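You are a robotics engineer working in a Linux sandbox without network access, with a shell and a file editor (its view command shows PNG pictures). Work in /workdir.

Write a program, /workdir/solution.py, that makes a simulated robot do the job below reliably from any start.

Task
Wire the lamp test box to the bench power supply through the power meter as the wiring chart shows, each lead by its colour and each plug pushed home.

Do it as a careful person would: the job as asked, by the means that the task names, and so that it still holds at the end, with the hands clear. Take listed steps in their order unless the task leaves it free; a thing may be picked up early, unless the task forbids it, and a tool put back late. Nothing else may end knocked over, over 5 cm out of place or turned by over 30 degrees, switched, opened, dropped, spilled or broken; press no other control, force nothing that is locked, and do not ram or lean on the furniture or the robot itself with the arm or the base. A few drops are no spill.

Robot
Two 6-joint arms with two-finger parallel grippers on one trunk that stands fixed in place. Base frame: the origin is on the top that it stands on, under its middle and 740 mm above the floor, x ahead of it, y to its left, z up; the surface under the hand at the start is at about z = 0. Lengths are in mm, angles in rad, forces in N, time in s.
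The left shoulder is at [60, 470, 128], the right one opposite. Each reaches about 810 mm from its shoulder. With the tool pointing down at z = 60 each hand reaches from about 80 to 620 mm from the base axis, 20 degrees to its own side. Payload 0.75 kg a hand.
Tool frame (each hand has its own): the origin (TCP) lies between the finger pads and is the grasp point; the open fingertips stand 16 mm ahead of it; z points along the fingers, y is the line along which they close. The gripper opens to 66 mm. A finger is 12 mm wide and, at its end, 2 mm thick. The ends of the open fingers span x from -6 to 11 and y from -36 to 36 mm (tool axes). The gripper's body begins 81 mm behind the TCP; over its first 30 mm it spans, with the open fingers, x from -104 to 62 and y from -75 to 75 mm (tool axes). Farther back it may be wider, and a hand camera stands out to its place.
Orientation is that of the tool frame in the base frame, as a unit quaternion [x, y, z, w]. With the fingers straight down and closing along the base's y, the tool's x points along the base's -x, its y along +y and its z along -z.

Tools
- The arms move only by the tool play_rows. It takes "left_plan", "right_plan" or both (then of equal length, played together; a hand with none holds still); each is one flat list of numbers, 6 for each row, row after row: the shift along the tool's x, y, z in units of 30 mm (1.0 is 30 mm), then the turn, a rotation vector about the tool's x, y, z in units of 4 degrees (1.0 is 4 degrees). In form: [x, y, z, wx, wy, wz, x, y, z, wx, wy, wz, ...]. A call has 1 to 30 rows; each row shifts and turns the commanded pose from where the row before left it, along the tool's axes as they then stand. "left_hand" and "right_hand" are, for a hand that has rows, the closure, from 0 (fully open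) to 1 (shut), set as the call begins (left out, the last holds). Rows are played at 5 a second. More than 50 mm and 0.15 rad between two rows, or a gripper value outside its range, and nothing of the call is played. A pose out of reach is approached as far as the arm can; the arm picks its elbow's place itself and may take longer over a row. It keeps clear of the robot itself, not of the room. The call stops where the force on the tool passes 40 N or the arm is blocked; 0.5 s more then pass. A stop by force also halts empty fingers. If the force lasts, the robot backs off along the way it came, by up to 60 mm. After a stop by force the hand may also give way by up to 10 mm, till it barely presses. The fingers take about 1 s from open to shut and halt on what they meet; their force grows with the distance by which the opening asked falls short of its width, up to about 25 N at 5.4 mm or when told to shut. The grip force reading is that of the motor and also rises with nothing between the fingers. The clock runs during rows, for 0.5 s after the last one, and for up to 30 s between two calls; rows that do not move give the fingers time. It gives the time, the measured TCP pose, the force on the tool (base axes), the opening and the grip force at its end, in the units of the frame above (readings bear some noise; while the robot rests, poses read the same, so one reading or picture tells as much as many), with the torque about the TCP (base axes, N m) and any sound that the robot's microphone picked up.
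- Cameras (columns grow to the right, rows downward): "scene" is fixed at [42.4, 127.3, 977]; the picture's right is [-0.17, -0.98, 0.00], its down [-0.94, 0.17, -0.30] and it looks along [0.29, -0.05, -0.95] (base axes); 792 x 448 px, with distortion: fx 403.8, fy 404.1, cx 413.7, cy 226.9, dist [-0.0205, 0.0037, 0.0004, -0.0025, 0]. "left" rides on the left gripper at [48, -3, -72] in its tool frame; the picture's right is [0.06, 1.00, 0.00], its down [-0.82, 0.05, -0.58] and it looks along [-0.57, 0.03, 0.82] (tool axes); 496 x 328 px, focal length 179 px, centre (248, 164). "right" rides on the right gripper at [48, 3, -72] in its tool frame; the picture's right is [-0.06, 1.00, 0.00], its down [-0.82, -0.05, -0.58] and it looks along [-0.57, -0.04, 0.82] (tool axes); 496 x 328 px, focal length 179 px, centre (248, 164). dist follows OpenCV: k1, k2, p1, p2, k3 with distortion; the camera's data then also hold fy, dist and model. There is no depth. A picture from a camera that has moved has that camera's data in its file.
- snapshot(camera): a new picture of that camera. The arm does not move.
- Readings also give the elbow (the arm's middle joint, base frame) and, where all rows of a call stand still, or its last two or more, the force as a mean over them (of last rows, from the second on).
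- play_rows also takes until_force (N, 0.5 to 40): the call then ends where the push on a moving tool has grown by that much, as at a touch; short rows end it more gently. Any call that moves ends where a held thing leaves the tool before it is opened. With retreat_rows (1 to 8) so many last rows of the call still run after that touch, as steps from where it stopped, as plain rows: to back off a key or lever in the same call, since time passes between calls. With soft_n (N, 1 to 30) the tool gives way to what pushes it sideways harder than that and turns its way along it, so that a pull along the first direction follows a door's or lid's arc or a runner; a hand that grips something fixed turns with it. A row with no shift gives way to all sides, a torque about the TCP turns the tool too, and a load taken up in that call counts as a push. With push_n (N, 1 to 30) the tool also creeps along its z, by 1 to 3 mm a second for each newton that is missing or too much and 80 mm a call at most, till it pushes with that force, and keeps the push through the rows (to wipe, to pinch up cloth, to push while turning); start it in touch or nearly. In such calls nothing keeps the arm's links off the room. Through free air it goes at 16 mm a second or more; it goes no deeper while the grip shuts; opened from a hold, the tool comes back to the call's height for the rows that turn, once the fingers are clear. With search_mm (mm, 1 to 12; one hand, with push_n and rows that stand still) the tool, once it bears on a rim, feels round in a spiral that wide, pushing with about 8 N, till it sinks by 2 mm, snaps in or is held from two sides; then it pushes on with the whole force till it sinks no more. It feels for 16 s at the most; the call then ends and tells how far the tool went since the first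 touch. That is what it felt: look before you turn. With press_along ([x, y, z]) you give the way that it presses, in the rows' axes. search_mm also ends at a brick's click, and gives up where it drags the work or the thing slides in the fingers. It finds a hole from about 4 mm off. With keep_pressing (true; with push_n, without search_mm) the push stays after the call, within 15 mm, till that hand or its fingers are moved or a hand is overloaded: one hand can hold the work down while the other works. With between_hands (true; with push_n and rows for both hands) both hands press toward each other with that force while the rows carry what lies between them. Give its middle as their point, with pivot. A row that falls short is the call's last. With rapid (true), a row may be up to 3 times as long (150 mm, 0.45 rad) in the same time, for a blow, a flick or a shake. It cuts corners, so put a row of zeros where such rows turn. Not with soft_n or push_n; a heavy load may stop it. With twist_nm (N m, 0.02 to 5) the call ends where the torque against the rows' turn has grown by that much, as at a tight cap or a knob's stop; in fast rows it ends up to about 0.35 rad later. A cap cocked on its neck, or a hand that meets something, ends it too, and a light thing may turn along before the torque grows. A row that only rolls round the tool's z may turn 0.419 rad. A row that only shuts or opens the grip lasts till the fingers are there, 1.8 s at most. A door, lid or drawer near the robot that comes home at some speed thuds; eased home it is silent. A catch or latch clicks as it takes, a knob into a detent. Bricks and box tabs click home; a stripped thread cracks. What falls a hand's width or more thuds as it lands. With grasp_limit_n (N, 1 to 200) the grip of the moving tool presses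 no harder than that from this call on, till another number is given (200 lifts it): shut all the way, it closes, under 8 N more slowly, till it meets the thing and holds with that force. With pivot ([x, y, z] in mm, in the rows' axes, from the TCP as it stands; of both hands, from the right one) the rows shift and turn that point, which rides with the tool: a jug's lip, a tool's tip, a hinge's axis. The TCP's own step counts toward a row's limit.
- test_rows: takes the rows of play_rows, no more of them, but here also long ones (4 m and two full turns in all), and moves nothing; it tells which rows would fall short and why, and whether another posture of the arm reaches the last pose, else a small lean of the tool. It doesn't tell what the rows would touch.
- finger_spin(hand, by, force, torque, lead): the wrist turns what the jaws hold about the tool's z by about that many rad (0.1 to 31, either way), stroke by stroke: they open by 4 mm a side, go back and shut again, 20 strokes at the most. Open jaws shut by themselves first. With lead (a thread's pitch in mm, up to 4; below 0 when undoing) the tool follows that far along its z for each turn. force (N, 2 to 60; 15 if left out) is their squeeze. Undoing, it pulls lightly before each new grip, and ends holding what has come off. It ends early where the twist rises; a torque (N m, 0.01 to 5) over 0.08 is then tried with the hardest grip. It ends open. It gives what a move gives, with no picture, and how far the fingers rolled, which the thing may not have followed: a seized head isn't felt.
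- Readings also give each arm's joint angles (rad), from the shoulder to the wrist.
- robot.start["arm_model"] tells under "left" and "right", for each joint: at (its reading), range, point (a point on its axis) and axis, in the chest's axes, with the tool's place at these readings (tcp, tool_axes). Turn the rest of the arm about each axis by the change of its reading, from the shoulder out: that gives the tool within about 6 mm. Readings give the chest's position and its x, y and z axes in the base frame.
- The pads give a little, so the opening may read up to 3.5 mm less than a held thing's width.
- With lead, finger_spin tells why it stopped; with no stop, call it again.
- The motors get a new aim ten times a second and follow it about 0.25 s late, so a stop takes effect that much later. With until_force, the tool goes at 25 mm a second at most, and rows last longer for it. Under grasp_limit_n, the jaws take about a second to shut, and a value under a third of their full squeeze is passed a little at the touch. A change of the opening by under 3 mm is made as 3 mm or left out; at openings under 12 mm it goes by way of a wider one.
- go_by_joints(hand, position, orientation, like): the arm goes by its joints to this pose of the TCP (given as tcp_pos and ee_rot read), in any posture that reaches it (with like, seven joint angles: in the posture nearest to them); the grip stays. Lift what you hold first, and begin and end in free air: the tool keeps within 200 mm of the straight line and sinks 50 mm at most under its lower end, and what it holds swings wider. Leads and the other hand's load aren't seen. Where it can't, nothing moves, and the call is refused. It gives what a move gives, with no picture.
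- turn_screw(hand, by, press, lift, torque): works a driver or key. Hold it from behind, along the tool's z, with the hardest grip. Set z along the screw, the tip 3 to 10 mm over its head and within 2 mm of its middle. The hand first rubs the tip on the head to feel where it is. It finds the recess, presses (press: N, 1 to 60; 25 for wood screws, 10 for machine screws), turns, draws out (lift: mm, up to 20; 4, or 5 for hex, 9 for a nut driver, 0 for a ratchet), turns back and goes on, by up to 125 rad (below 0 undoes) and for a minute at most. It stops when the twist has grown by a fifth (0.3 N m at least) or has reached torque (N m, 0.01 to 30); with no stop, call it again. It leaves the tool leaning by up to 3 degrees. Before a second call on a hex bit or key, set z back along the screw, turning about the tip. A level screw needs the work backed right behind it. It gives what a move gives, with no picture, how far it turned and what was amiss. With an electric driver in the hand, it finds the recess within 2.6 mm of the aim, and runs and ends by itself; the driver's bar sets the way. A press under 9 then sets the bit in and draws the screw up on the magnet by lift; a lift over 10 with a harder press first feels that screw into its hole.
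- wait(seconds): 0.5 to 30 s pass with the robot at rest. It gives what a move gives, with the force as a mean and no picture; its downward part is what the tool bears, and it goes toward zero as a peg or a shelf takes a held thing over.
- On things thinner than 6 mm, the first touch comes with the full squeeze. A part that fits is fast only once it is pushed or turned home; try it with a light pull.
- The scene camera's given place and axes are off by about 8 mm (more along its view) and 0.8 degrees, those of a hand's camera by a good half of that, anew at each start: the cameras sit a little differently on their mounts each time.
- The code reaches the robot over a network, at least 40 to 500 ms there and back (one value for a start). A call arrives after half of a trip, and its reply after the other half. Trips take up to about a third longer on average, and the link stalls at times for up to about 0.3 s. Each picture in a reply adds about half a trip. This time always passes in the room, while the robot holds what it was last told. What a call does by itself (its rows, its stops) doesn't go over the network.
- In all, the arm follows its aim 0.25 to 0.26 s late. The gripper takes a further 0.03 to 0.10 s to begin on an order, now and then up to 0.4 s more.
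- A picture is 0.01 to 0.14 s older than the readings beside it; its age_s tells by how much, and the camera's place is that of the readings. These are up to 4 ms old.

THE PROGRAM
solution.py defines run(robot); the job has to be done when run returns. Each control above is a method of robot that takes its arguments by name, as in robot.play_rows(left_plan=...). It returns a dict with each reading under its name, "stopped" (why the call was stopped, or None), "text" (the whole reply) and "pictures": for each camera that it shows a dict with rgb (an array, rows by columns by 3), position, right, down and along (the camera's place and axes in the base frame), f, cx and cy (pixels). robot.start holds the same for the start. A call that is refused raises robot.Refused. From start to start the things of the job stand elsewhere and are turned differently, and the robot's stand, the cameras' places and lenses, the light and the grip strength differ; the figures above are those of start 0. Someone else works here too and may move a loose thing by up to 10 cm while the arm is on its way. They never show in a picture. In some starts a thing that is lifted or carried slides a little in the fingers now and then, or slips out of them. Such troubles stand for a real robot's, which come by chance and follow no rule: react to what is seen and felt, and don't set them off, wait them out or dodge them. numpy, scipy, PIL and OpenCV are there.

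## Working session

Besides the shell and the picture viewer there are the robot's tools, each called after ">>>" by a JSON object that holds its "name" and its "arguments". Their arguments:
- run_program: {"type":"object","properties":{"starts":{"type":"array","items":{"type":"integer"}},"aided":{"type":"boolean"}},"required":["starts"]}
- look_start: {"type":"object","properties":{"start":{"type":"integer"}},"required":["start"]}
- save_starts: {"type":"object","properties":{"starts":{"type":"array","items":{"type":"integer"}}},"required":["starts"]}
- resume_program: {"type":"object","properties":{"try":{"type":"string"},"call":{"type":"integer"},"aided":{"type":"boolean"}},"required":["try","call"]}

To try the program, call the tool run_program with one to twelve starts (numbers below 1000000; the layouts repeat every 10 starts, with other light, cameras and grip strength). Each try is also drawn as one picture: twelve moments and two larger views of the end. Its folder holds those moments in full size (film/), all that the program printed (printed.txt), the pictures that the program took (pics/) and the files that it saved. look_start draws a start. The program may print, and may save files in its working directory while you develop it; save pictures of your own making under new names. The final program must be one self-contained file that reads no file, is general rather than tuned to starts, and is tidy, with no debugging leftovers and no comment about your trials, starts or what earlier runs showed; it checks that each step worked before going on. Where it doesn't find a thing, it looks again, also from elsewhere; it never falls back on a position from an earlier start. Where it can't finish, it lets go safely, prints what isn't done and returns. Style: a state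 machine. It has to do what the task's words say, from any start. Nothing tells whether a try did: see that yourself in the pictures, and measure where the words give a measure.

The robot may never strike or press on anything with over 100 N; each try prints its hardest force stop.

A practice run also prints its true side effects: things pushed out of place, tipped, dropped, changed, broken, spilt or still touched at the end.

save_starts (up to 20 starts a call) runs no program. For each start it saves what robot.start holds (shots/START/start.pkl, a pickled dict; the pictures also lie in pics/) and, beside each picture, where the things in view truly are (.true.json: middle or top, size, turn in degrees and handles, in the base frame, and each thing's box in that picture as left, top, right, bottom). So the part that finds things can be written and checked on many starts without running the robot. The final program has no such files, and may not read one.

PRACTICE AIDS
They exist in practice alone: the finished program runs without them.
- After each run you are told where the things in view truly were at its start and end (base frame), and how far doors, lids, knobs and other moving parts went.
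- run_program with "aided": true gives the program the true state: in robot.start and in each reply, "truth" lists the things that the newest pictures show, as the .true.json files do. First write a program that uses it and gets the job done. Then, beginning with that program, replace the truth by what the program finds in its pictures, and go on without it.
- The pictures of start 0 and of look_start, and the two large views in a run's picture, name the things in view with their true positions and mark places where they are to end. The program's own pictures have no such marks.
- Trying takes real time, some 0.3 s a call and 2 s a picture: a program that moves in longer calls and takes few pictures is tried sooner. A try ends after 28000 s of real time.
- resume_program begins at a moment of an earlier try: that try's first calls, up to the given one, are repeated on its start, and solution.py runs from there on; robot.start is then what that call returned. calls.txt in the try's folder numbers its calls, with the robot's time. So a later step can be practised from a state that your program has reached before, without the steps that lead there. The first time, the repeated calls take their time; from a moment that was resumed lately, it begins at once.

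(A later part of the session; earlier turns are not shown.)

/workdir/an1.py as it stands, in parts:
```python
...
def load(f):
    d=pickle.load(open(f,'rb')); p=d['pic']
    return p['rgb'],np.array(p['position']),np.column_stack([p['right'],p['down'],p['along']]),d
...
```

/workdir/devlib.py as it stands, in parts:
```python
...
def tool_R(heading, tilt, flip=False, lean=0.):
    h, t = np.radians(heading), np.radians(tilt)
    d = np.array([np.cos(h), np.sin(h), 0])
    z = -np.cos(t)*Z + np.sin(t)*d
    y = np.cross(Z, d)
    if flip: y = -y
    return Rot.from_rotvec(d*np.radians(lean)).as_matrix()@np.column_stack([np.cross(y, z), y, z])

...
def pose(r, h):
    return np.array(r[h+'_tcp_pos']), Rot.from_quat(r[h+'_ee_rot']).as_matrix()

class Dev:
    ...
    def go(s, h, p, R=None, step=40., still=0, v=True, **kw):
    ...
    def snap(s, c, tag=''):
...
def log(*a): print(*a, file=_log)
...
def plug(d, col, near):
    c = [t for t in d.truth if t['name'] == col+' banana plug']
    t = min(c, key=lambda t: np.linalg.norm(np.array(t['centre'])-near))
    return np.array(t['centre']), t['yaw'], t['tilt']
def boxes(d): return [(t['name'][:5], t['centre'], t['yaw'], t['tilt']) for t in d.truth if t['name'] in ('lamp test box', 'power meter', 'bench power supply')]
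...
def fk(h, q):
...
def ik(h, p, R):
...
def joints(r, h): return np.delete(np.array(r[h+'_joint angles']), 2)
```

View /workdir/tmp/a.png

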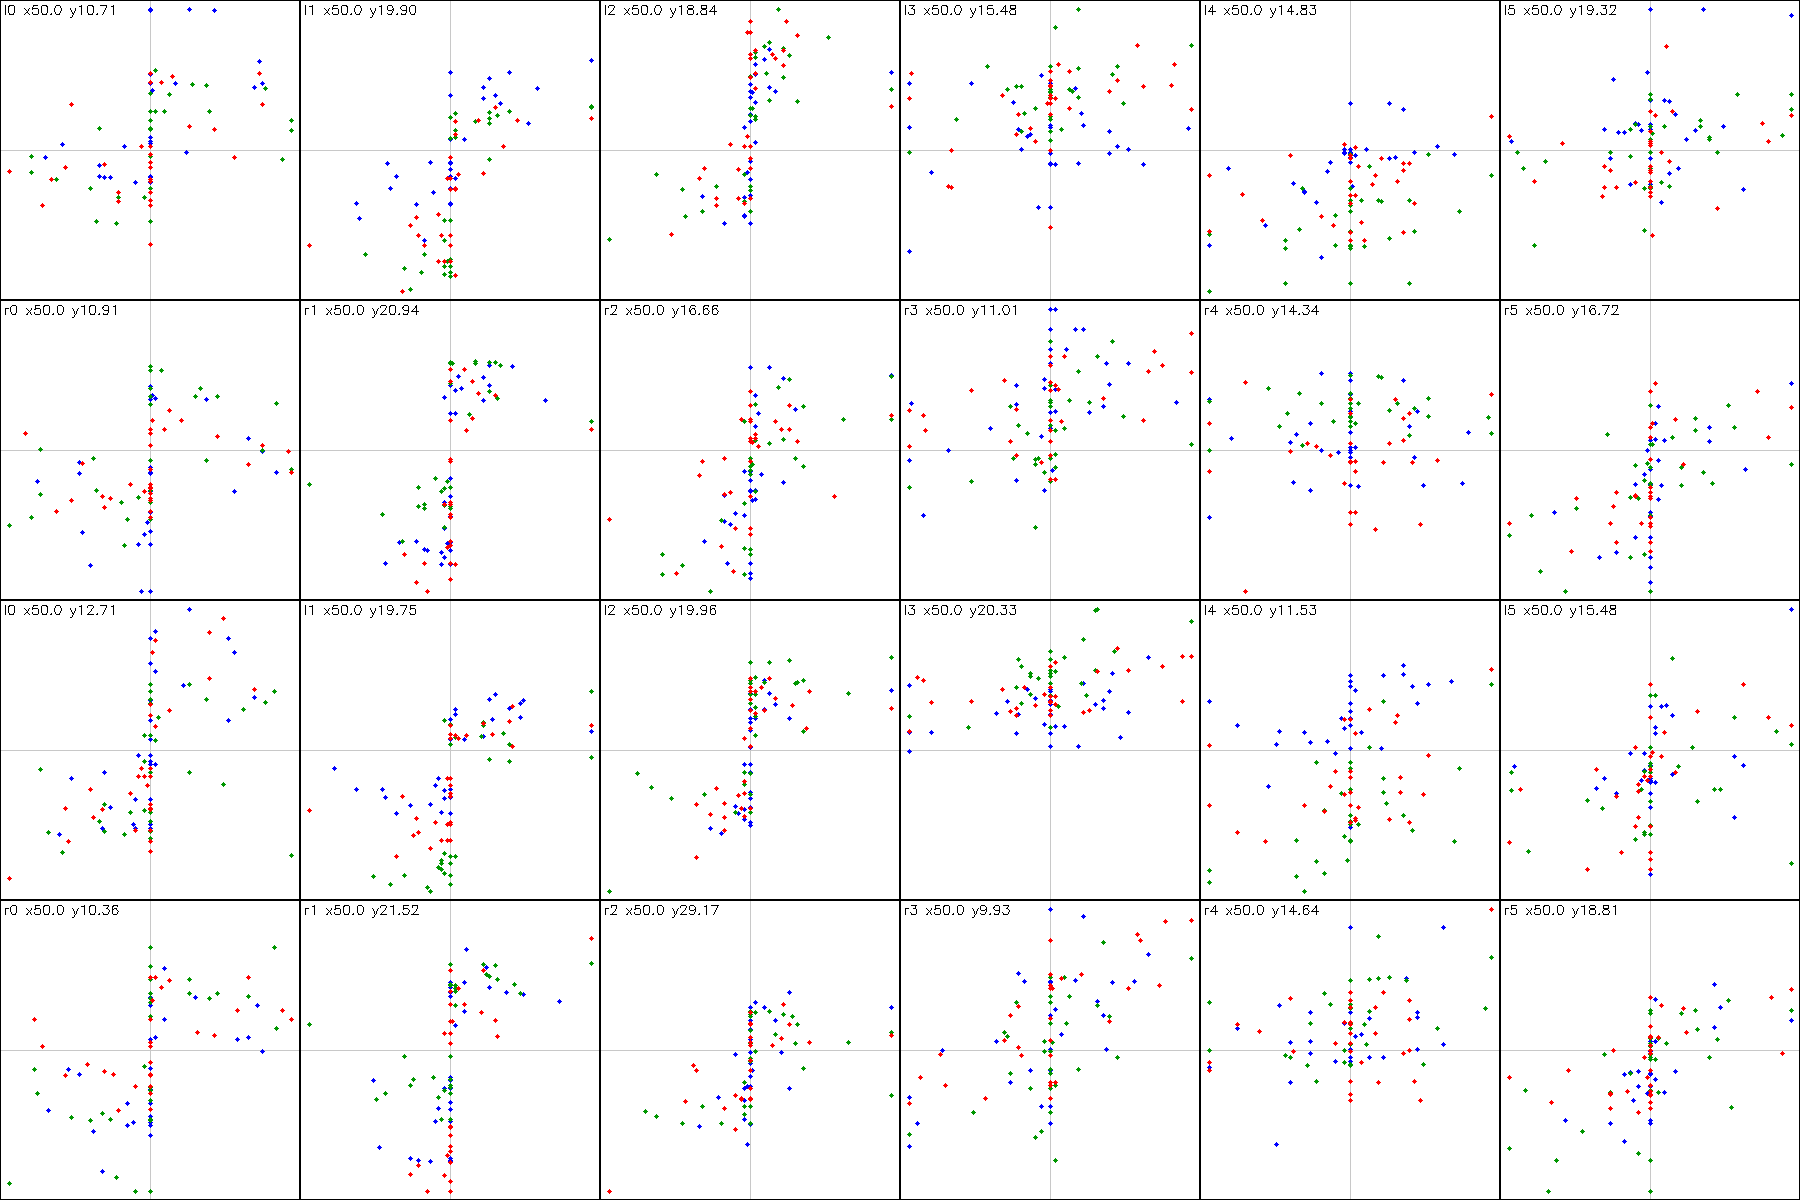

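```bash
cd /workdir/tmp; cat > ../an3.py <<'EOF'
import sys; sys.path.insert(0,'/workdir')
from devlib import *
np.set_printoptions(precision=1)
rec=pickle.load(open(f'/workdir/runs/006_start0/rec.pkl','rb'))
h='left'; prev=None
for i,(tag,cmd,r) in enumerate(rec[32:64]):
    qc=ik(h,*cmd[h]); q=joints(r,h); p,R,J=fk(h,q); J[:3]/=1000
    F=r.get(h+'_mean force',r[h+'_force']); tau=-J.T@np.r_[F,r[h+'_moment']]
    pm,Rm=pose(r,h)
    if prev is not None: print(tag,'dqc',((qc-prev[0])*1000).round(),'dq',((q-prev[1])*1000).round(),'e',((qc-q)*1000).round(),'tau',tau.round(1),'perr',pm-cmd[h][0])
    prev=qc,q
EOF
python3 ../an3.py | sed 's/\. / /g; s/\.\]/]/g; s/  */ /g'
```

```text
big dqc [ 7 92 304 -237 -437 220] dq [ 2 92 284 -225 -431 218] e [ 6 6 8 -0 -9 8] tau [-0.2 0.7 0.9 0.1 0.2 0 ] perr [2.4 1.5 4.8]
rand dqc [ 5 20 14 -8 -3 -8] dq [ 7 21 12 -15 -5 4] e [ 4 5 10 7 -7 -4] tau [0.2 1.2 1.6 0.4 0.4 0 ] perr [3.3 0.8 5.1]
rand dqc [-29 -38 -27 -3 -8 13] dq [-19 -16 -12 0 -5 5] e [ -5 -17 -5 4 -10 3] tau [-0.1 -1.7 -1.8 -0.4 -0.4 0 ] perr [-2.4 3.2 -8.8]
same dqc [0 0 0 0 0 0] dq [ 0 -1 0 0 0 0] e [ -5 -16 -5 4 -10 3] tau [-0.3 -1.5 -1.1 -0.4 -0 0 ] perr [-2.3 2.9 -8 ]
rand dqc [52 34 30 27 17 20] dq [47 14 12 22 21 24] e [ -1 4 14 8 -14 -0] tau [-0.3 0.4 0.3 -0 0.1 -0 ] perr [ 2.5 -0.2 6.3]
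rand dqc [-17 -16 -43 -16 -23 -47] dq [-12 -2 -24 -10 -23 -45] e [ -6 -10 -5 2 -14 -2] tau [-0 -1.4 -1.8 -0.5 -0.6 -0.1] perr [-2.4 3.6 -5.8]
same dqc [0 0 0 0 0 0] dq [-2 0 -2 0 0 0] e [ -4 -10 -3 2 -14 -2] tau [ 0 -1.4 -1.5 -0.4 -0.4 -0.1] perr [-2.2 3.4 -5.4]
rand dqc [-11 17 13 17 19 1] dq [-11 2 0 10 14 -5] e [-4 5 10 9 -9 3] tau [0 0.8 0.7 0.3 0.1 0.1] perr [ 0.5 -1.4 5.5]
rand dqc [ 28 -23 0 5 -24 35] dq [ 21 0 0 7 -23 31] e [ 3 -18 10 7 -10 8] tau [ 0.2 -0.6 1.1 0.3 0.8 0.1] perr [ 2.6 1.1 -4.1]
same dqc [0 0 0 0 0 0] dq [0 0 0 0 0 0] e [ 3 -18 10 7 -10 8] tau [-0.2 -0.4 1.3 0.2 1 0.1] perr [ 2.5 1.1 -4.1]
rand dqc [-47 -1 -4 -0 16 14] dq [-42 -2 2 4 11 18] e [ -2 -16 4 2 -5 4] tau [ 0.1 -0.8 0.6 0.1 0.8 0 ] perr [-0.4 -0.3 -4.7]
rand dqc [ 26 18 17 -32 0 -2] dq [ 23 0 7 -33 5 7] e [ 2 2 14 3 -10 -5] tau [ 0.1 0.9 0.8 0.1 0.1 -0 ] perr [ 2.5 -1.1 5.1]
same dqc [0 0 0 0 0 0] dq [0 0 2 0 0 0] e [ 2 2 12 3 -10 -5] tau [ 0.2 1 1 0.2 0.2 -0 ] perr [ 2.4 -1 4.8]
rand dqc [-25 18 14 3 15 -34] dq [-21 14 14 0 10 -37] e [-3 5 13 6 -5 -2] tau [-0.1 1.3 1.2 0.2 0.3 -0 ] perr [ 1.5 -2.7 6.3]
rand dqc [ 11 -29 -44 8 20 -6] dq [ 5 -9 -23 8 23 -2] e [ 3 -15 -9 6 -9 -5] tau [ 0.4 -1.5 -1.2 -0 -0.1 0 ] perr [ 0.1 5.1 -8 ]
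same dqc [0 0 0 0 0 0] dq [ 0 -2 -2 0 0 0] e [ 3 -13 -7 6 -9 -5] tau [ 0.2 -1.6 -1.3 -0.2 -0.1 -0 ] perr [ 0.1 4.8 -7.6]
rand dqc [ 22 -4 12 25 -57 1] dq [ 20 0 0 26 -51 -7] e [ 5 -16 5 5 -15 3] tau [ 0.4 -1.1 -0.1 0.1 0.2 -0 ] perr [ 1.9 3.9 -5.5]
rand dqc [ 15 -11 38 -18 47 20] dq [ 15 -10 28 -22 39 21] e [ 5 -17 15 9 -6 1] tau [-0.4 -0.1 2.1 0.3 1.4 0 ] perr [ 3.9 -0.8 -2 ]
same dqc [0 0 0 0 0 0] dq [2 0 2 0 0 0] e [ 3 -17 13 9 -6 1] tau [-0.3 -0.2 2 0.3 1.4 0 ] perr [ 3.8 -0.7 -2 ]
rand dqc [-38 30 -49 -10 -26 -9] dq [-33 14 -33 -5 -23 -7] e [ -2 -1 -3 5 -10 -1] tau [-0.1 -0.4 -2.6 -0.6 -1.5 -0.1] perr [-0.8 2.6 -0.9]
rand dqc [-14 -32 32 -4 25 8] dq [-18 -14 10 0 21 0] e [ 2 -20 19 1 -5 7] tau [-0.7 -0.6 1.9 0.1 1.6 -0 ] perr [ 2.4 -2.7 -2.2]
same dqc [0 0 0 0 0 0] dq [ 0 -2 5 0 0 0] e [ 2 -18 14 1 -5 7] tau [-0.7 -0.1 2.1 0.1 1.4 -0 ] perr [ 1.9 -1.8 -2.5]
rand dqc [ 44 31 2 -6 -1 -21] dq [ 41 9 6 -9 0 -14] e [ 5 4 10 4 -6 -0] tau [-0.2 0.8 1 0.1 0.3 -0 ] perr [ 3.4 -0.1 5 ]
rand dqc [-47 14 -4 29 -15 22] dq [-42 14 1 24 -17 18] e [-0 4 6 9 -4 3] tau [ 0.1 0.4 0.1 0.1 -0.1 0 ] perr [ 1.5 -0 3.8]
same dqc [0 0 0 0 0 0] dq [0 2 0 0 0 1] e [-0 2 6 9 -4 2] tau [ 0.1 0.6 0.1 0.1 -0.2 0.1] perr [ 1.5 -0.2 3.2]
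rand dqc [ -2 -47 8 -12 -22 20] dq [ 0 -30 7 -10 -18 21] e [ -3 -15 7 7 -8 2] tau [-1.1 0.6 2.7 0.2 1.5 0.1] perr [ 0.6 -0.1 -3.4]
rand dqc [ 7 19 -32 9 7 -49] dq [ 0 0 -17 10 4 -47] e [ 4 5 -8 6 -5 -0] tau [ 0.7 -0.9 -2.5 -0.2 -1.2 -0.1] perr [ 0.5 5 -0.4]
same dqc [0 0 0 0 0 0] dq [0 0 0 0 0 0] e [ 4 5 -8 6 -5 -0] tau [ 0.6 -0.6 -2.4 -0.3 -1.2 -0.1] perr [ 0.5 4.7 -0.2]
rand dqc [ -7 -20 3 -11 10 49] dq [ 0 0 0 -12 7 47] e [ -2 -15 -5 7 -2 2] tau [-0.1 -1 0.1 -0 0.5 0.1] perr [-0.9 1.4 -7 ]
rand dqc [ 54 37 29 18 29 -56] dq [ 50 17 17 10 28 -41] e [ 2 5 6 15 -1 -13] tau [ 0.2 0.7 1.1 0.3 0.4 -0.1] perr [ 3.6 -0.2 4.1]
same dqc [0 0 0 0 0 0] dq [ 0 2 2 2 0 -2] e [ 2 3 4 13 -1 -11] tau [-0.1 0.8 1 0.2 0.3 -0 ] perr [3.2 0.1 3.6]
```

```bash
cd /workdir; grep -n -E " (7[5-9]|8[0-5])\.[0-9] s" runs/005_start0/calls.txt; cd tmp; cat > ../an4.py <<'EOF'
import sys; sys.path.insert(0,'/workdir')
from devlib import *
np.set_printoptions(precision=2)
import glob
prev=None
for i,f in enumerate(sorted(glob.glob('/workdir/runs/005_start0/s0*right_side.pkl'))):
    r=pickle.load(open(f,'rb'))['r']; h='left'
    qc=ik(h,np.array([365.6+5*i,290.2,48.9]),tool_R(0,25)); q=joints(r,h); p,R,J=fk(h,q); J[:3]/=1000
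    F=np.array(r[h+'_force']); tau=-J.T@np.r_[F,r[h+'_moment']]
    print(((qc-q)*1000).round(),tau,F,r[h+'_moment'])
print(J[:3])
EOF
python3 ../an4.py
```

```text
61:61 75.5 s play_rows
62:62 75.8 s snapshot
63:63 79.5 s play_rows
64:64 79.9 s snapshot
65:65 81.2 s play_rows
66:66 82.4 s play_rows
67:67 82.7 s snapshot
68:68 84.1 s play_rows
69:69 85.3 s play_rows
70:70 85.6 s snapshot
[  2. -10.   7.   4.  -2.  -7.] [-0.11 -0.75  0.73  0.01  0.67 -0.07] [ 3.4 -2.5 -3.4] [-0.06, -0.09, 0.05]
[-3.  1. -6.  2. -6. -6.] [-0.12 -0.59 -2.07 -0.32 -0.84 -0.03] [-4.7  2.2 -0.5] [0.02, -0.01, 0.04]
[-6.  5. -7.  3. -5. -8.] [-0.18 -0.74 -2.43 -0.38 -1.01 -0.03] [-5.5  2.4 -0.6] [0.06, 0.03, 0.06]
[-10.   6. -12.  -1.  -4.  -6.] [-0.74  0.61 -2.88 -0.52 -1.4  -0.02] [-10.8   3.8   3.8] [-0.03, -0.13, 0.01]
[-19.   6. -19.  -5. -10. -10.] [-0.91 -0.43 -4.84 -0.87 -2.04 -0.04] [-14.2   5.2   1.8] [-0.08, -0.09, 0.01]
[-20.   4. -18. -12. -14.  -4.] [-1.29 -0.47 -5.72 -1.05 -2.39 -0.05] [-17.2   5.7   2.2] [-0.11, -0.13, 0.0]
[-25.   1. -25. -15. -16.  -3.] [-1.79 -1.01 -6.97 -1.32 -2.87 -0.03] [-20.3   5.8   1.8] [-0.03, -0.05, 0.02]
[-29.  -2. -29. -18. -20.  -4.] [-2.15 -1.29 -8.36 -1.61 -3.44 -0.05] [-24.2   6.8   2. ] [-0.08, -0.05, 0.02]
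[-32.  -3. -35. -22. -25.  -6.] [-2.19 -1.76 -9.41 -1.78 -3.96 -0.07] [-26.2   7.6   1.7] [-0.04, 0.06, 0.06]
[[-0.18 -0.07 -0.31 -0.08 -0.1   0.  ]
 [-0.32  0.05  0.23 -0.06  0.17 -0.  ]
 [ 0.   -0.37 -0.28 -0.04 -0.04  0.  ]]
```

```bash
cd /workdir; cat > solution.py <<'EOF'
import sys; sys.path.insert(0, '/workdir')
from devlib import *
def run(robot):
    d = Dev(robot); h = 'left'
    d.cmd[h] = (np.array([375.6, 290.2, 48.9]), tool_R(0, 25))
    def state():
        d.snap('right', 'side'); log(plug(d, 'red', d.cmd[h][0]), boxes(d)[0])
    ax = [float(v) for v in d.cmd[h][1].T@[1, 0, 0]]
    d.go(h, d.cmd[h][0], still=10, push_n=18, search_mm=4, press_along=ax); state()
    d.snap(h, 'in')
    d.go(h, d.cmd[h][0], still=15, push_n=22, press_along=ax); state()
    d.snap(h, 'in')
EOF
```

```text
(no output)
```

>>> {"name": "resume_program", "arguments": {"try": "005_start0", "call": 69, "aided": true}}

```text
start 0: the program ran to its end; ended at 97 s after 6 calls; force stops 0; side effects: rig red lead a is still touched; rig supply is still touched; picture: runs/007_start0/film.png
truly, at the start (base frame, mm): red test lead middle [312.0, 253.0, 3.0]; red banana plug middle [315.0, 150.0, 6.0], turned 12.0 degrees; red banana plug middle [354.0, 159.0, 6.0], turned -165.0 degrees; black test lead middle [213.0, 285.0, 3.0]; black banana plug middle [201.0, 183.0, 6.0], turned -9.0 degrees; black banana plug middle [240.0, 186.0, 6.0], turned 2.0 degrees; yellow test lead middle [326.0, -42.0, 3.0]; yellow banana plug middle [297.0, 57.0, 6.0], turned 2.0 degrees; yellow banana plug middle [337.0, 60.0, 6.0], turned 4.0 degrees; blue test lead middle [194.0, -83.0, 3.0]; blue banana plug middle [189.0, 20.0, 6.0], turned 177.0 degrees;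 blue banana plug middle [229.0, 14.0, 6.0], turned 179.0 degrees; lamp test box middle [446.0, -70.0, 48.0], turned -93.0 degrees; bench power supply middle [479.0, 270.0, 66.0], turned -90.0 degrees; power meter middle [485.0, 100.0, 51.0], turned -90.0 degrees
truly, at the end (base frame, mm): red test lead middle [296.0, 304.0, 11.0]; red banana plug middle [394.0, 290.0, 35.0], turned 59.0 degrees; red banana plug middle [336.0, 216.0, 6.0], turned -160.0 degrees; black test lead middle [213.0, 285.0, 3.0]; black banana plug middle [201.0, 183.0, 6.0], turned -9.0 degrees; black banana plug middle [240.0, 186.0, 6.0], turned -148.0 degrees; yellow test lead middle [326.0, -42.0, 3.0]; yellow banana plug middle [297.0, 57.0, 6.0], turned 2.0 degrees; yellow banana plug middle [337.0, 60.0, 6.0], turned 4.0 degrees; blue test lead middle [194.0, -83.0, 3.0]; blue banana plug middle [189.0, 20.0, 6.0], turned 177.0 degrees; blue banana plug middle [229.0, 14.0, 6.0], turned 179.0 degrees; bench power supply middle [480.0, 270.0, 66.0], turned -90.0 degrees; power meter middle [485.0, 100.0, 51.0], turned -90.0 degrees; lamp test box middle [446.0, -70.0, 48.0], turned -93.0 degrees
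```

```bash
cd /workdir; cat runs/007_start0/log.txt; cat > crop.py <<'EOF'
import sys,cv2,numpy as np
# crop.py cols scale x y w h files
cols=int(sys.argv[1]); s=float(sys.argv[2]); x,y,w,h=map(int,sys.argv[3:7]); ims=[]
for f in sys.argv[7:]:
    im=cv2.resize(cv2.imread(f)[y:y+h,x:x+w],None,fx=s,fy=s,interpolation=cv2.INTER_CUBIC)
    cv2.putText(im,f.split('/')[-1][:-4],(3,im.shape[0]-6),0,0.45,(0,255,255),1); ims.append(im)
while len(ims)%cols: ims.append(ims[0]*0)
cv2.imwrite('/workdir/tmp/a.png',np.vstack([np.hstack(ims[i:i+cols]) for i in range(0,len(ims),cols)]))
EOF
python3 crop.py 4 4 205 110 90 90 runs/007_start0/s0*.png
```

```text
go l [386.3 288.8  47.2] err [0. 0. 0.] [0. 0. 0.] F [-0.3, -0.1, 2.0] w 10.5 t 90.7 ['the left tool went since the first touch: [6.9, -0.8, -1.3]', 'stopped in row 11 (left hand): it sank and bears again, or is held from two sides; the commanded pose is now the measured one']
(array([393., 291.,  35.]), -4.0, 93) ('bench', [479.0, 270.0, 66.0], -90.0, 0)
go l [400.6 288.7  37.7] err [14.3 -0.1 -9.5] [0.8 2.7 0.5] F [-27.4, 8.3, 8.5] w 8.6 t 95.8 []
(array([394., 290.,  35.]), 59.0, 92) ('bench', [480.0, 270.0, 66.0], -90.0, 0)
```

View /workdir/tmp/a.png

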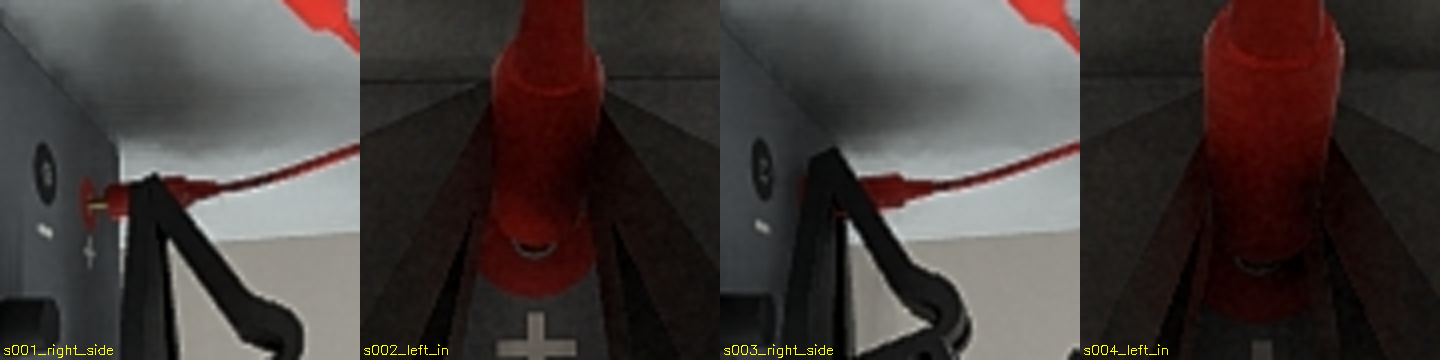

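```bash
cd /workdir; cat >> devlib.py <<'EOF'
KJ = np.array([72., 260, 250, 60, 160, 40])
def loaded(h, p, R, F, at=None):
    q = ik(h, p, R); _, _, J = fk(h, q); J = J.copy(); J[:3] /= 1000
    M = np.zeros(3) if at is None else np.cross((at-p)/1000, F)
    return fk(h, q + J.T@np.r_[F, M]/KJ)[:2]
EOF
cat > solution.py <<'EOF'
import sys; sys.path.insert(0, '/workdir')
from devlib import *
def run(robot):
    d = Dev(robot); h = 'left'
    def state():
        d.snap('right', 'side'); log('     ', plug(d, 'red', d.cmd[h][0]), boxes(d)[0])
    p0, R0 = pose(d.r, h); ax = np.array([1., 0, 0]); corr = np.zeros(3)
    for F in (4, 8, 11, 14, 17, 20, 23, 26):
        for k in range(2):
            pm, Rm = pose(d.r, h)
            on = p0 + ax*((pm-p0)@ax)
            corr += 0.6*(on-pm)
            pc, Rc = loaded(h, on, R0, ax*F, on+R0[:, 2]*12)
            d.go(h, pc+corr, Rc, still=1)
        state()
    d.snap(h, 'in')
EOF
```

```text
(no output)
```

>>> {"name": "resume_program", "arguments": {"try": "007_start0", "call": 70, "aided": true}}

```text
start 0: the program ran to its end; ended at 115 s after 25 calls; force stops 0; side effects: rig red lead a is still touched; picture: runs/008_start0/film.png
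truly, at the start (base frame, mm): red test lead middle [312.0, 253.0, 3.0]; red banana plug middle [315.0, 150.0, 6.0], turned 12.0 degrees; red banana plug middle [354.0, 159.0, 6.0], turned -165.0 degrees; black test lead middle [213.0, 285.0, 3.0]; black banana plug middle [201.0, 183.0, 6.0], turned -9.0 degrees; black banana plug middle [240.0, 186.0, 6.0], turned 2.0 degrees; yellow test lead middle [326.0, -42.0, 3.0]; yellow banana plug middle [297.0, 57.0, 6.0], turned 2.0 degrees; yellow banana plug middle [337.0, 60.0, 6.0], turned 4.0 degrees; blue test lead middle [194.0, -83.0, 3.0]; blue banana plug middle [189.0, 20.0, 6.0], turned 177.0 degrees; blue banana plug middle [229.0, 14.0, 6.0], turned 179.0 degrees; lamp test box middle [446.0, -70.0, 48.0], turned -93.0 degrees; bench power supply middle [479.0, 270.0, 66.0], turned -90.0 degrees; power meter middle [485.0, 100.0, 51.0], turned -90.0 degrees
truly, at the end (base frame, mm): red test lead middle [296.0, 305.0, 11.0]; red banana plug middle [396.0, 291.0, 36.0], turned -54.0 degrees; red banana plug middle [336.0, 216.0, 6.0], turned -160.0 degrees; black test lead middle [213.0, 285.0, 3.0]; black banana plug middle [201.0, 183.0, 6.0], turned -9.0 degrees; black banana plug middle [240.0, 186.0, 6.0], turned -148.0 degrees; yellow test lead middle [326.0, -42.0, 3.0]; yellow banana plug middle [297.0, 57.0, 6.0], turned 2.0 degrees; yellow banana plug middle [337.0, 60.0, 6.0], turned 4.0 degrees; blue test lead middle [194.0, -83.0, 3.0]; blue banana plug middle [189.0, 20.0, 6.0], turned 177.0 degrees; blue banana plug middle [229.0, 14.0, 6.0], turned 179.0 degrees; bench power supply middle [480.0, 270.0, 66.0], turned -90.0 degrees; power meter middle [485.0, 100.0, 51.0], turned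 -90.0 degrees; lamp test box middle [446.0, -70.0, 48.0], turned -93.0 degrees
```

```bash
cd /workdir; cat runs/008_start0/log.txt; python3 crop.py 5 4 205 125 70 60 runs/008_start0/s0*.png
```

```text
go l [386.4 288.7  47.1] err [-4.2 -2.1 -2.2] [ 0.1  0.5 -0.3] F [-3.0, -1.5, 1.2] w 10.5 t 92.0 []
go l [386.4 288.7  47.1] err [-4.2 -2.1 -2.2] [ 0.1  0.5 -0.3] F [-5.7, 0.7, 1.1] w 10.5 t 93.2 []
      (array([393., 291.,  35.]), -4.0, 93) ('bench', [479.0, 270.0, 66.0], -90.0, 0)
go l [386.4 288.8  47.2] err [-8.4 -4.1 -4.4] [ 0.2  1.1 -0.6] F [-7.9, -0.7, 0.5] w 10.5 t 95.0 []
go l [386.4 288.8  47.2] err [-8.4 -4.1 -4.3] [ 0.2  1.1 -0.6] F [-6.9, -1.3, -0.8] w 10.5 t 96.2 []
      (array([393., 291.,  35.]), -6.0, 93) ('bench', [479.0, 270.0, 66.0], -90.0, 0)
go l [386.4 288.9  47.2] err [-11.6  -5.6  -6. ] [ 0.3  1.5 -0.8] F [-10.3, -1.0, 1.6] w 10.5 t 97.9 []
go l [386.4 288.9  47.2] err [-11.6  -5.5  -5.9] [ 0.3  1.5 -0.7] F [-9.8, -1.9, 0.1] w 10.5 t 99.2 []
      (array([393., 291.,  35.]), -7.0, 93) ('bench', [479.0, 270.0, 66.0], -90.0, 0)
go l [386.5 288.9  47.2] err [-14.6  -7.   -7.6] [ 0.2  1.9 -0.9] F [-12.9, 0.0, 1.2] w 10.5 t 100.9 []
go l [386.5 289.   47.2] err [-14.7  -6.8  -7.5] [ 0.2  1.9 -0.9] F [-14.9, 0.3, 2.1] w 10.5 t 102.1 []
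      (array([393., 291.,  35.]), -9.0, 92) ('bench', [479.0, 270.0, 66.0], -90.0, 0)
go l [387.2 289.7  47.3] err [-17.1  -7.7  -9.1] [ 0.5  2.  -0.8] F [-16.8, 0.5, 1.8] w 10.5 t 103.8 []
go l [387.2 289.7  47.3] err [-17.8  -7.1  -9. ] [ 0.5  2.  -0.9] F [-20.2, 3.0, 1.6] w 10.5 t 105.0 []
      (array([394., 292.,  35.]), -15.0, 92) ('bench', [480.0, 270.0, 66.0], -90.0, 0)
go l [387.2 289.7  47.3] err [-20.9  -8.3 -10.6] [ 0.7  2.5 -1.3] F [-21.6, 0.5, -0.2] w 10.5 t 106.7 []
go l [387.3 289.7  47.4] err [-20.8  -7.7 -10.4] [ 0.7  2.5 -1.3] F [-21.5, 1.8, 0.2] w 10.5 t 107.9 []
      (array([394., 292.,  35.]), -15.0, 92) ('bench', [480.0, 270.0, 66.0], -90.0, 0)
go l [387.4 289.7  47.3] err [-23.8  -8.9 -12.1] [ 0.7  2.9 -1.3] F [-24.6, 3.4, 1.5] w 10.5 t 109.7 []
go l [387.6 289.6  47.4] err [-23.7  -8.4 -11.9] [ 0.7  2.9 -1.3] F [-24.9, 4.0, 0.0] w 10.5 t 110.9 []
      (array([394., 292.,  35.]), -20.0, 92) ('bench', [480.0, 270.0, 66.0], -90.0, 0)
go l [388.4 289.9  48. ] err [-26.2  -9.5 -12.9] [ 0.9  3.3 -1.5] F [-23.3, 2.2, 0.6] w 10.5 t 112.6 []
go l [389.1 289.8  48. ] err [-26.3  -8.9 -12.3] [ 0.9  3.2 -1.5] F [-25.3, 2.8, 1.7] w 10.5 t 113.8 []
      (array([396., 292.,  36.]), -54.0, 91) ('bench', [480.0, 270.0, 66.0], -90.0, 0)
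```

View /workdir/tmp/a.png

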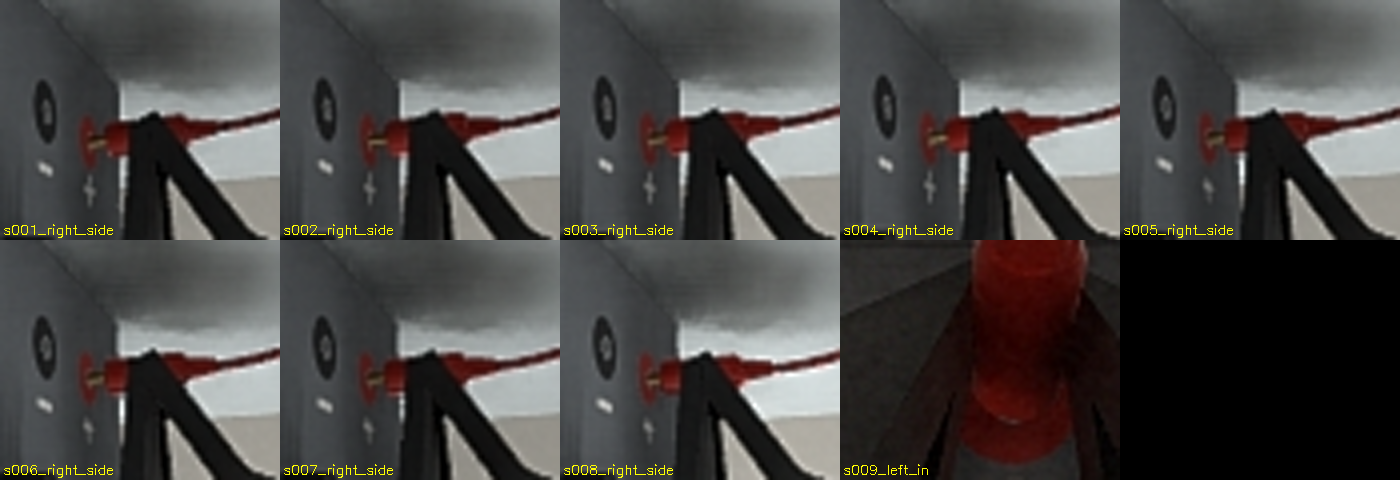

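```bash
cd /workdir; cat > solution.py <<'EOF'
import sys; sys.path.insert(0, '/workdir')
from devlib import *
def run(robot):
    d = Dev(robot); h = 'left'
    def state():
        d.snap('right', 'side'); log('     ', plug(d, 'red', d.cmd[h][0]), boxes(d)[0])
    p0, R0 = pose(d.r, h); ax = np.array([1., 0, 0]); corr = np.zeros(3)
    for F in (20, 24, 26, 28, 30, 32, 34, 10, 0, -6, -10, -14, -18, -22):
        for k in range(2):
            pm, Rm = pose(d.r, h)
            on = p0 + ax*((pm-p0)@ax)
            corr += 0.6*(on-pm)
            pc, Rc = loaded(h, on, R0, ax*F, on+R0[:, 2]*12)
            d.go(h, pc+corr, Rc, still=1, step=8)
        state()
        if F == 34: d.snap(h, 'in')
EOF
```

```text
(no output)
```

>>> {"name": "resume_program", "arguments": {"try": "007_start0", "call": 70, "aided": true}}

```text
start 0: the program ran to its end; ended at 147 s after 43 calls; force stops 1, the hardest at 40 N; side effects: rig red lead a is still touched; picture: runs/009_start0/film.png
truly, at the start (base frame, mm): red test lead middle [312.0, 253.0, 3.0]; red banana plug middle [315.0, 150.0, 6.0], turned 12.0 degrees; red banana plug middle [354.0, 159.0, 6.0], turned -165.0 degrees; black test lead middle [213.0, 285.0, 3.0]; black banana plug middle [201.0, 183.0, 6.0], turned -9.0 degrees; black banana plug middle [240.0, 186.0, 6.0], turned 2.0 degrees; yellow test lead middle [326.0, -42.0, 3.0]; yellow banana plug middle [297.0, 57.0, 6.0], turned 2.0 degrees; yellow banana plug middle [337.0, 60.0, 6.0], turned 4.0 degrees; blue test lead middle [194.0, -83.0, 3.0]; blue banana plug middle [189.0, 20.0, 6.0], turned 177.0 degrees; blue banana plug middle [229.0, 14.0, 6.0], turned 179.0 degrees; lamp test box middle [446.0, -70.0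, 48.0], turned -93.0 degrees; bench power supply middle [479.0, 270.0, 66.0], turned -90.0 degrees; power meter middle [485.0, 100.0, 51.0], turned -90.0 degrees
truly, at the end (base frame, mm): red test lead middle [-86.0, 370.0, 6.0]; red banana plug middle [-111.0, 296.0, 43.0], turned -42.0 degrees; red banana plug middle [59.0, 347.0, 6.0], turned 70.0 degrees; black test lead middle [172.0, 275.0, 3.0]; black banana plug middle [204.0, 178.0, 6.0], turned 27.0 degrees; black banana plug middle [240.0, 195.0, 6.0], turned 27.0 degrees; yellow test lead middle [326.0, -42.0, 3.0]; yellow banana plug middle [297.0, 57.0, 6.0], turned 2.0 degrees; yellow banana plug middle [337.0, 60.0, 6.0], turned 4.0 degrees; blue test lead middle [194.0, -83.0, 3.0]; blue banana plug middle [189.0, 20.0, 6.0], turned 177.0 degrees; blue banana plug middle [229.0, 14.0, 6.0], turned 179.0 degrees; power meter middle [485.0, 100.0, 51.0], turned -90.0 degrees; bench power supply middle [480.0, 270.0, 66.0], turned -90.0 degrees; lamp test box middle [446.0, -70.0, 48.0], turned -93.0 degrees
```

```bash
cd /workdir; cat runs/009_start0/log.txt | sed 's/\[ *[-0-9. ]*\] F/F/'; python3 crop.py 5 4 205 125 70 60 runs/009_start0/s0*.png
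```

```text
go l [387.1 289.8  47.5] err [-20.1 -10.  -11. ] F [-14.9, -3.1, -0.5] w 10.5 t 92.6 []
go l [387.2 289.9  47.5] err [-20.8  -9.3 -10.8] F [-20.7, 0.0, -0.3] w 10.5 t 94.0 []
      (array([394., 292.,  35.]), -10.0, 92) ('bench', [480.0, 270.0, 66.0], -90.0, 0)
go l [387.2 290.   47.5] err [-24.9 -10.9 -12.9] F [-23.7, 0.6, -1.5] w 10.5 t 95.7 []
go l [387.4 290.   47.7] err [-24.7 -10.1 -12.4] F [-23.6, 1.4, -0.2] w 10.5 t 96.9 []
      (array([394., 292.,  35.]), -26.0, 92) ('bench', [480.0, 270.0, 66.0], -90.0, 0)
go l [388.1 290.1  48.1] err [-26.3 -10.5 -12.9] F [-24.2, 1.9, -0.1] w 10.5 t 98.7 []
go l [388.6 290.   48.1] err [-26.5  -9.8 -12.3] F [-25.7, 2.5, 1.0] w 10.5 t 99.9 []
      (array([395., 292.,  36.]), -56.0, 91) ('bench', [480.0, 270.0, 66.0], -90.0, 0)
go l [391.1 289.7  48.1] err [-26.5 -10.7 -12.9] F [-27.2, 4.0, -0.8] w 10.5 t 101.6 []
go l [395.6 289.5  48.4] err [-24.6 -10.5 -12.1] F [-25.3, 2.1, -1.1] w 10.5 t 102.9 ['heard: snap']
      (array([401., 291.,  36.]), -86.0, 90) ('bench', [480.0, 270.0, 66.0], -90.0, 0)
go l [397.4 289.3  47.7] err [-29.4 -12.  -13.4] F [-32.3, 4.3, 3.8] w 10.9 t 104.6 []
go l [399.3 289.6  47.1] err [-29.3 -11.5 -13.7] F [-32.9, 4.6, 5.2] w 10.9 t 105.8 []
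      (array([401., 291.,  36.]), -77.0, 91) ('bench', [480.0, 270.0, 66.0], -90.0, 0)
go l [400.8 289.3  47.1] err [-31.8 -12.8 -15. ] F [-35.9, 5.1, 4.3] w 10.5 t 107.5 []
go l [400.9 289.3  47.1] err [-33.2 -12.6 -15. ] F [-39.0, 5.4, 6.3] w 10.5 t 108.8 []
      (array([401., 291.,  36.]), -81.0, 91) ('bench', [480.0, 270.0, 66.0], -90.0, 0)
go l [400.8 288.9  47.1] err [0. 0. 0.] F [0.2, -0.2, 1.6] w 10.5 t 110.5 ['stopped in row 2 (left hand): the force on the tool passed its limit at 40 N (the readings are from after the stop); the commanded pose is now the measured one']
go l [401.  289.3  47.1] err [-35.1 -13.5 -16.2] F [-38.8, 4.4, 8.0] w 10.5 t 112.8 []
      (array([401., 291.,  36.]), -85.0, 90) ('bench', [480.0, 270.0, 66.0], -90.0, 0)
go l [397.9 288.3  46.6] err [-13.7   1.5  -2.3] F [14.7, 3.8, 7.2] w 10.9 t 116.3 []
go l [391.6 288.2  44.4] err [-16.9   1.3  -4.7] F [10.6, 3.5, 6.3] w 10.9 t 117.5 []
      (array([391., 291.,  33.]), -60.0, 96) ('bench', [480.0, 270.0, 66.0], -90.0, 0)
go l [357.6 269.5  32.8] err [-34.  -12.  -12.2] F [1.8, -1.8, -0.8] w 10.5 t 119.6 ['heard: pop']
go l [325.3 282.4  43.3] err [-32.3 -10.6 -10.3] F [4.9, -4.5, -1.8] w 10.5 t 121.6 []
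      (array([325., 285.,  32.]), -60.0, 99) ('power', [485.0, 100.0, 51.0], -90.0, 0)
go l [287.7 284.7  46.6] err [-31.6 -10.1  -6.4] F [4.7, -4.3, -1.5] w 10.5 t 124.1 []
go l [250.  288.8  50.2] err [-32.1  -8.9  -3.4] F [4.9, -3.1, -1.9] w 10.5 t 126.1 []
      (array([250., 292.,  39.]), -60.0, 99) ('power', [485.0, 100.0, 51.0], -90.0, 0)
go l [208.2 289.7  50.7] err [-32.9  -7.7   0. ] F [3.4, -3.7, -1.6] w 10.5 t 128.9 []
go l [168.1 288.9  51.8] err [-31.7  -8.2   2.6] F [2.0, -4.5, -0.8] w 10.5 t 131.1 []
      (array([169., 292.,  41.]), -48.0, 101) ('power', [485.0, 100.0, 51.0], -90.0, 0)
go l [125.2 290.7  53.1] err [-31.5  -6.    6.7] F [1.6, -4.3, 0.1] w 10.5 t 133.8 []
go l [ 81.8 293.8  52.3] err [-31.7  -1.7   8.3] F [2.0, 1.0, -0.1] w 10.5 t 136.1 []
      (array([ 84., 296.,  41.]), -37.0, 106) ('power', [485.0, 100.0, 51.0], -90.0, 0)
go l [ 35.6 294.3  52.8] err [-30.2   2.   10.9] F [2.4, 2.4, -1.2] w 10.5 t 138.8 []
go l [-10.8 292.8  53.4] err [-28.9   2.9  13.6] F [3.4, 3.5, -1.5] w 10.5 t 141.1 []
      (array([ -8., 295.,  42.]), -39.0, 105) ('power', [485.0, 100.0, 51.0], -90.0, 0)
go l [-62.5 292.4  54.4] err [-28.6   3.1  17. ] F [3.7, 3.1, -0.9] w 10.5 t 144.0 []
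go l [-114.2  294.3   54. ] err [-27.1   4.2  19.9] F [4.9, 3.5, -0.3] w 10.5 t 146.4 []
      (array([-111.,  296.,   43.]), -42.0, 105) ('power', [485.0, 100.0, 51.0], -90.0, 0)
```

View /workdir/tmp/a.png

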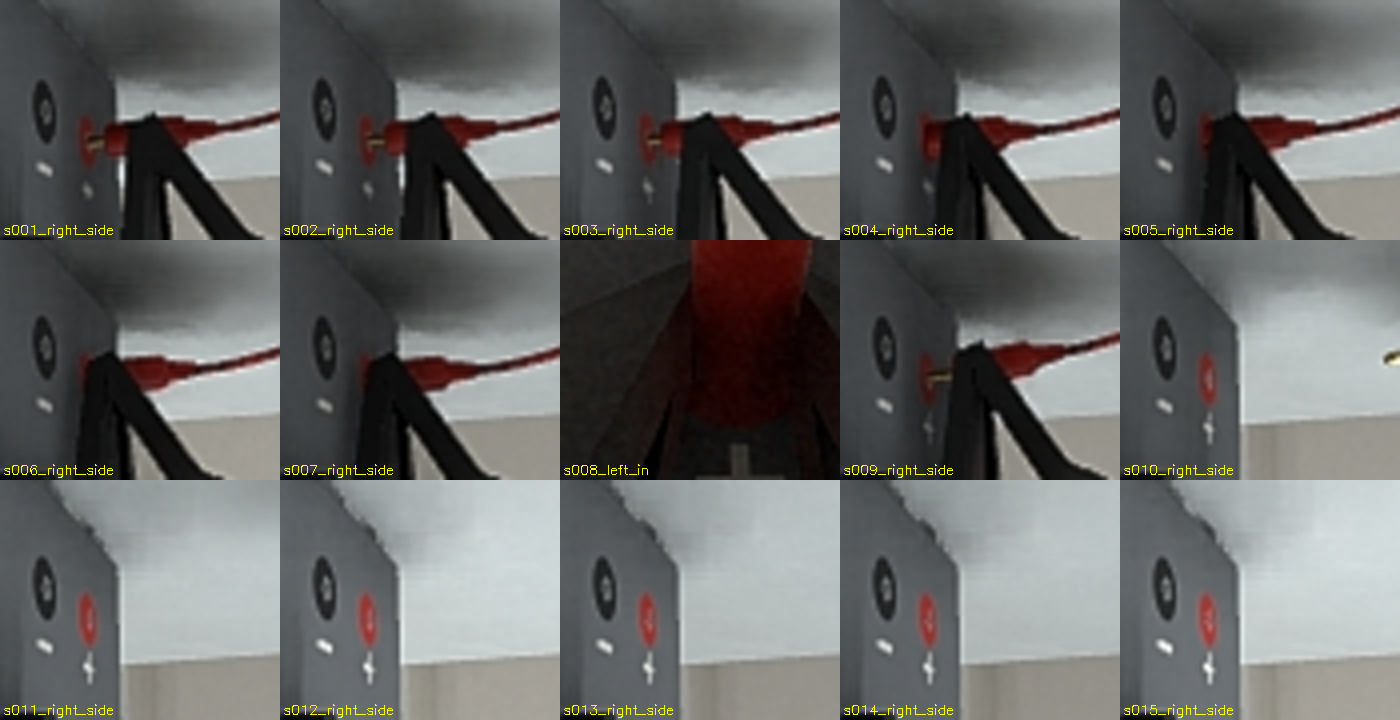

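```bash
cd /workdir
cat > solution.py <<'EOF'
import sys; sys.path.insert(0, '/workdir')
from devlib import *
def run(robot):
    d = Dev(robot)
    d.go('right', [280, -250, 220], tool_R(0, 10))
    for h, p in (('left', [385, 125, 48]), ('right', [345, -70, 48])):
        R0 = tool_R(0, 35); p0 = np.array(p, float); ax = np.array([1., 0, 0]); corr = np.zeros(3)
        d.go(h, p0+[-40, 0, 120], R0, **{h+'_hand': 1.})
        d.go(h, p0+[-10, 0, 0], R0, still=1)
        d.go(h, p0+[25, 0, 0], R0, until_force=7.)
        p0 = pose(d.r, h)[0]; d.cmd[h] = pose(d.r, h)
        for F in (8, 11, 14, 17, 20, 23, 26, 29, 32):
            pm, Rm = pose(d.r, h)
            on = p0 + ax*((pm-p0)@ax)
            if (pm-p0)@ax > 20: break
            corr += 0.6*(on-pm)
            pc, Rc = loaded(h, on, R0, ax*F, on+R0[:, 2]*12)
            d.go(h, pc+corr, Rc, still=1, step=8)
        d.go(h, p0+[-20, 0, 0], R0); d.snap(h); log(boxes(d))
        d.go(h, [280, 300 if h == 'left' else -250, 220], R0)
EOF
```

```text
(no output)
```

>>> {"name": "run_program", "arguments": {"starts": [0], "aided": true}}

```text
start 0: the program ran to its end; ended at 44 s after 27 calls; force stops 0; side effects: none; picture: runs/010_start0/film.png
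truly, at the start (base frame, mm): red test lead middle [312.0, 253.0, 3.0]; red banana plug middle [315.0, 150.0, 6.0], turned 12.0 degrees; red banana plug middle [354.0, 159.0, 6.0], turned -165.0 degrees; black test lead middle [213.0, 285.0, 3.0]; black banana plug middle [201.0, 183.0, 6.0], turned -9.0 degrees; black banana plug middle [240.0, 186.0, 6.0], turned 2.0 degrees; yellow test lead middle [326.0, -42.0, 3.0]; yellow banana plug middle [297.0, 57.0, 6.0], turned 2.0 degrees; yellow banana plug middle [337.0, 60.0, 6.0], turned 4.0 degrees; blue test lead middle [194.0, -83.0, 3.0]; blue banana plug middle [189.0, 20.0, 6.0], turned 177.0 degrees; blue banana plug middle [229.0, 14.0, 6.0], turned 179.0 degrees; lamp test box middle [446.0, -70.0, 48.0], turned -93.0 degrees; bench power supply middle [479.0, 270.0, 66.0], turned -90.0 degrees; power meter middle [485.0, 100.0, 51.0], turned -90.0 degrees
truly, at the end (base frame, mm): red test lead middle [312.0, 253.0, 3.0]; red banana plug middle [315.0, 150.0, 6.0], turned 12.0 degrees; red banana plug middle [354.0, 159.0, 6.0], turned -165.0 degrees; black test lead middle [213.0, 285.0, 3.0]; black banana plug middle [201.0, 183.0, 6.0], turned -9.0 degrees; black banana plug middle [240.0, 186.0, 6.0], turned 2.0 degrees; yellow test lead middle [326.0, -42.0, 3.0]; yellow banana plug middle [297.0, 57.0, 6.0], turned 2.0 degrees; yellow banana plug middle [337.0, 60.0, 6.0], turned 4.0 degrees; blue test lead middle [194.0, -83.0, 3.0]; blue banana plug middle [189.0, 20.0, 6.0], turned 177.0 degrees; blue banana plug middle [229.0, 14.0, 6.0], turned 179.0 degrees; bench power supply middle [479.0, 270.0, 66.0], turned -90.0 degrees; blue workshop t-shirt middle [328.0, -492.0, 44.0], its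 own corners (two of the hem, then the upper outer ends) [[422.0, -484.0, 4.0], [318.0, -512.0, 2.0], [409.0, -364.0, 12.0], [397.0, -552.0, 1.0]], the middle of its top edge [218.0, -460.0, 4.0], 12% lying open; lamp test box middle [481.0, -71.0, 48.0], turned -87.0 degrees; power meter middle [486.0, 100.0, 51.0], turned -90.0 degrees
```

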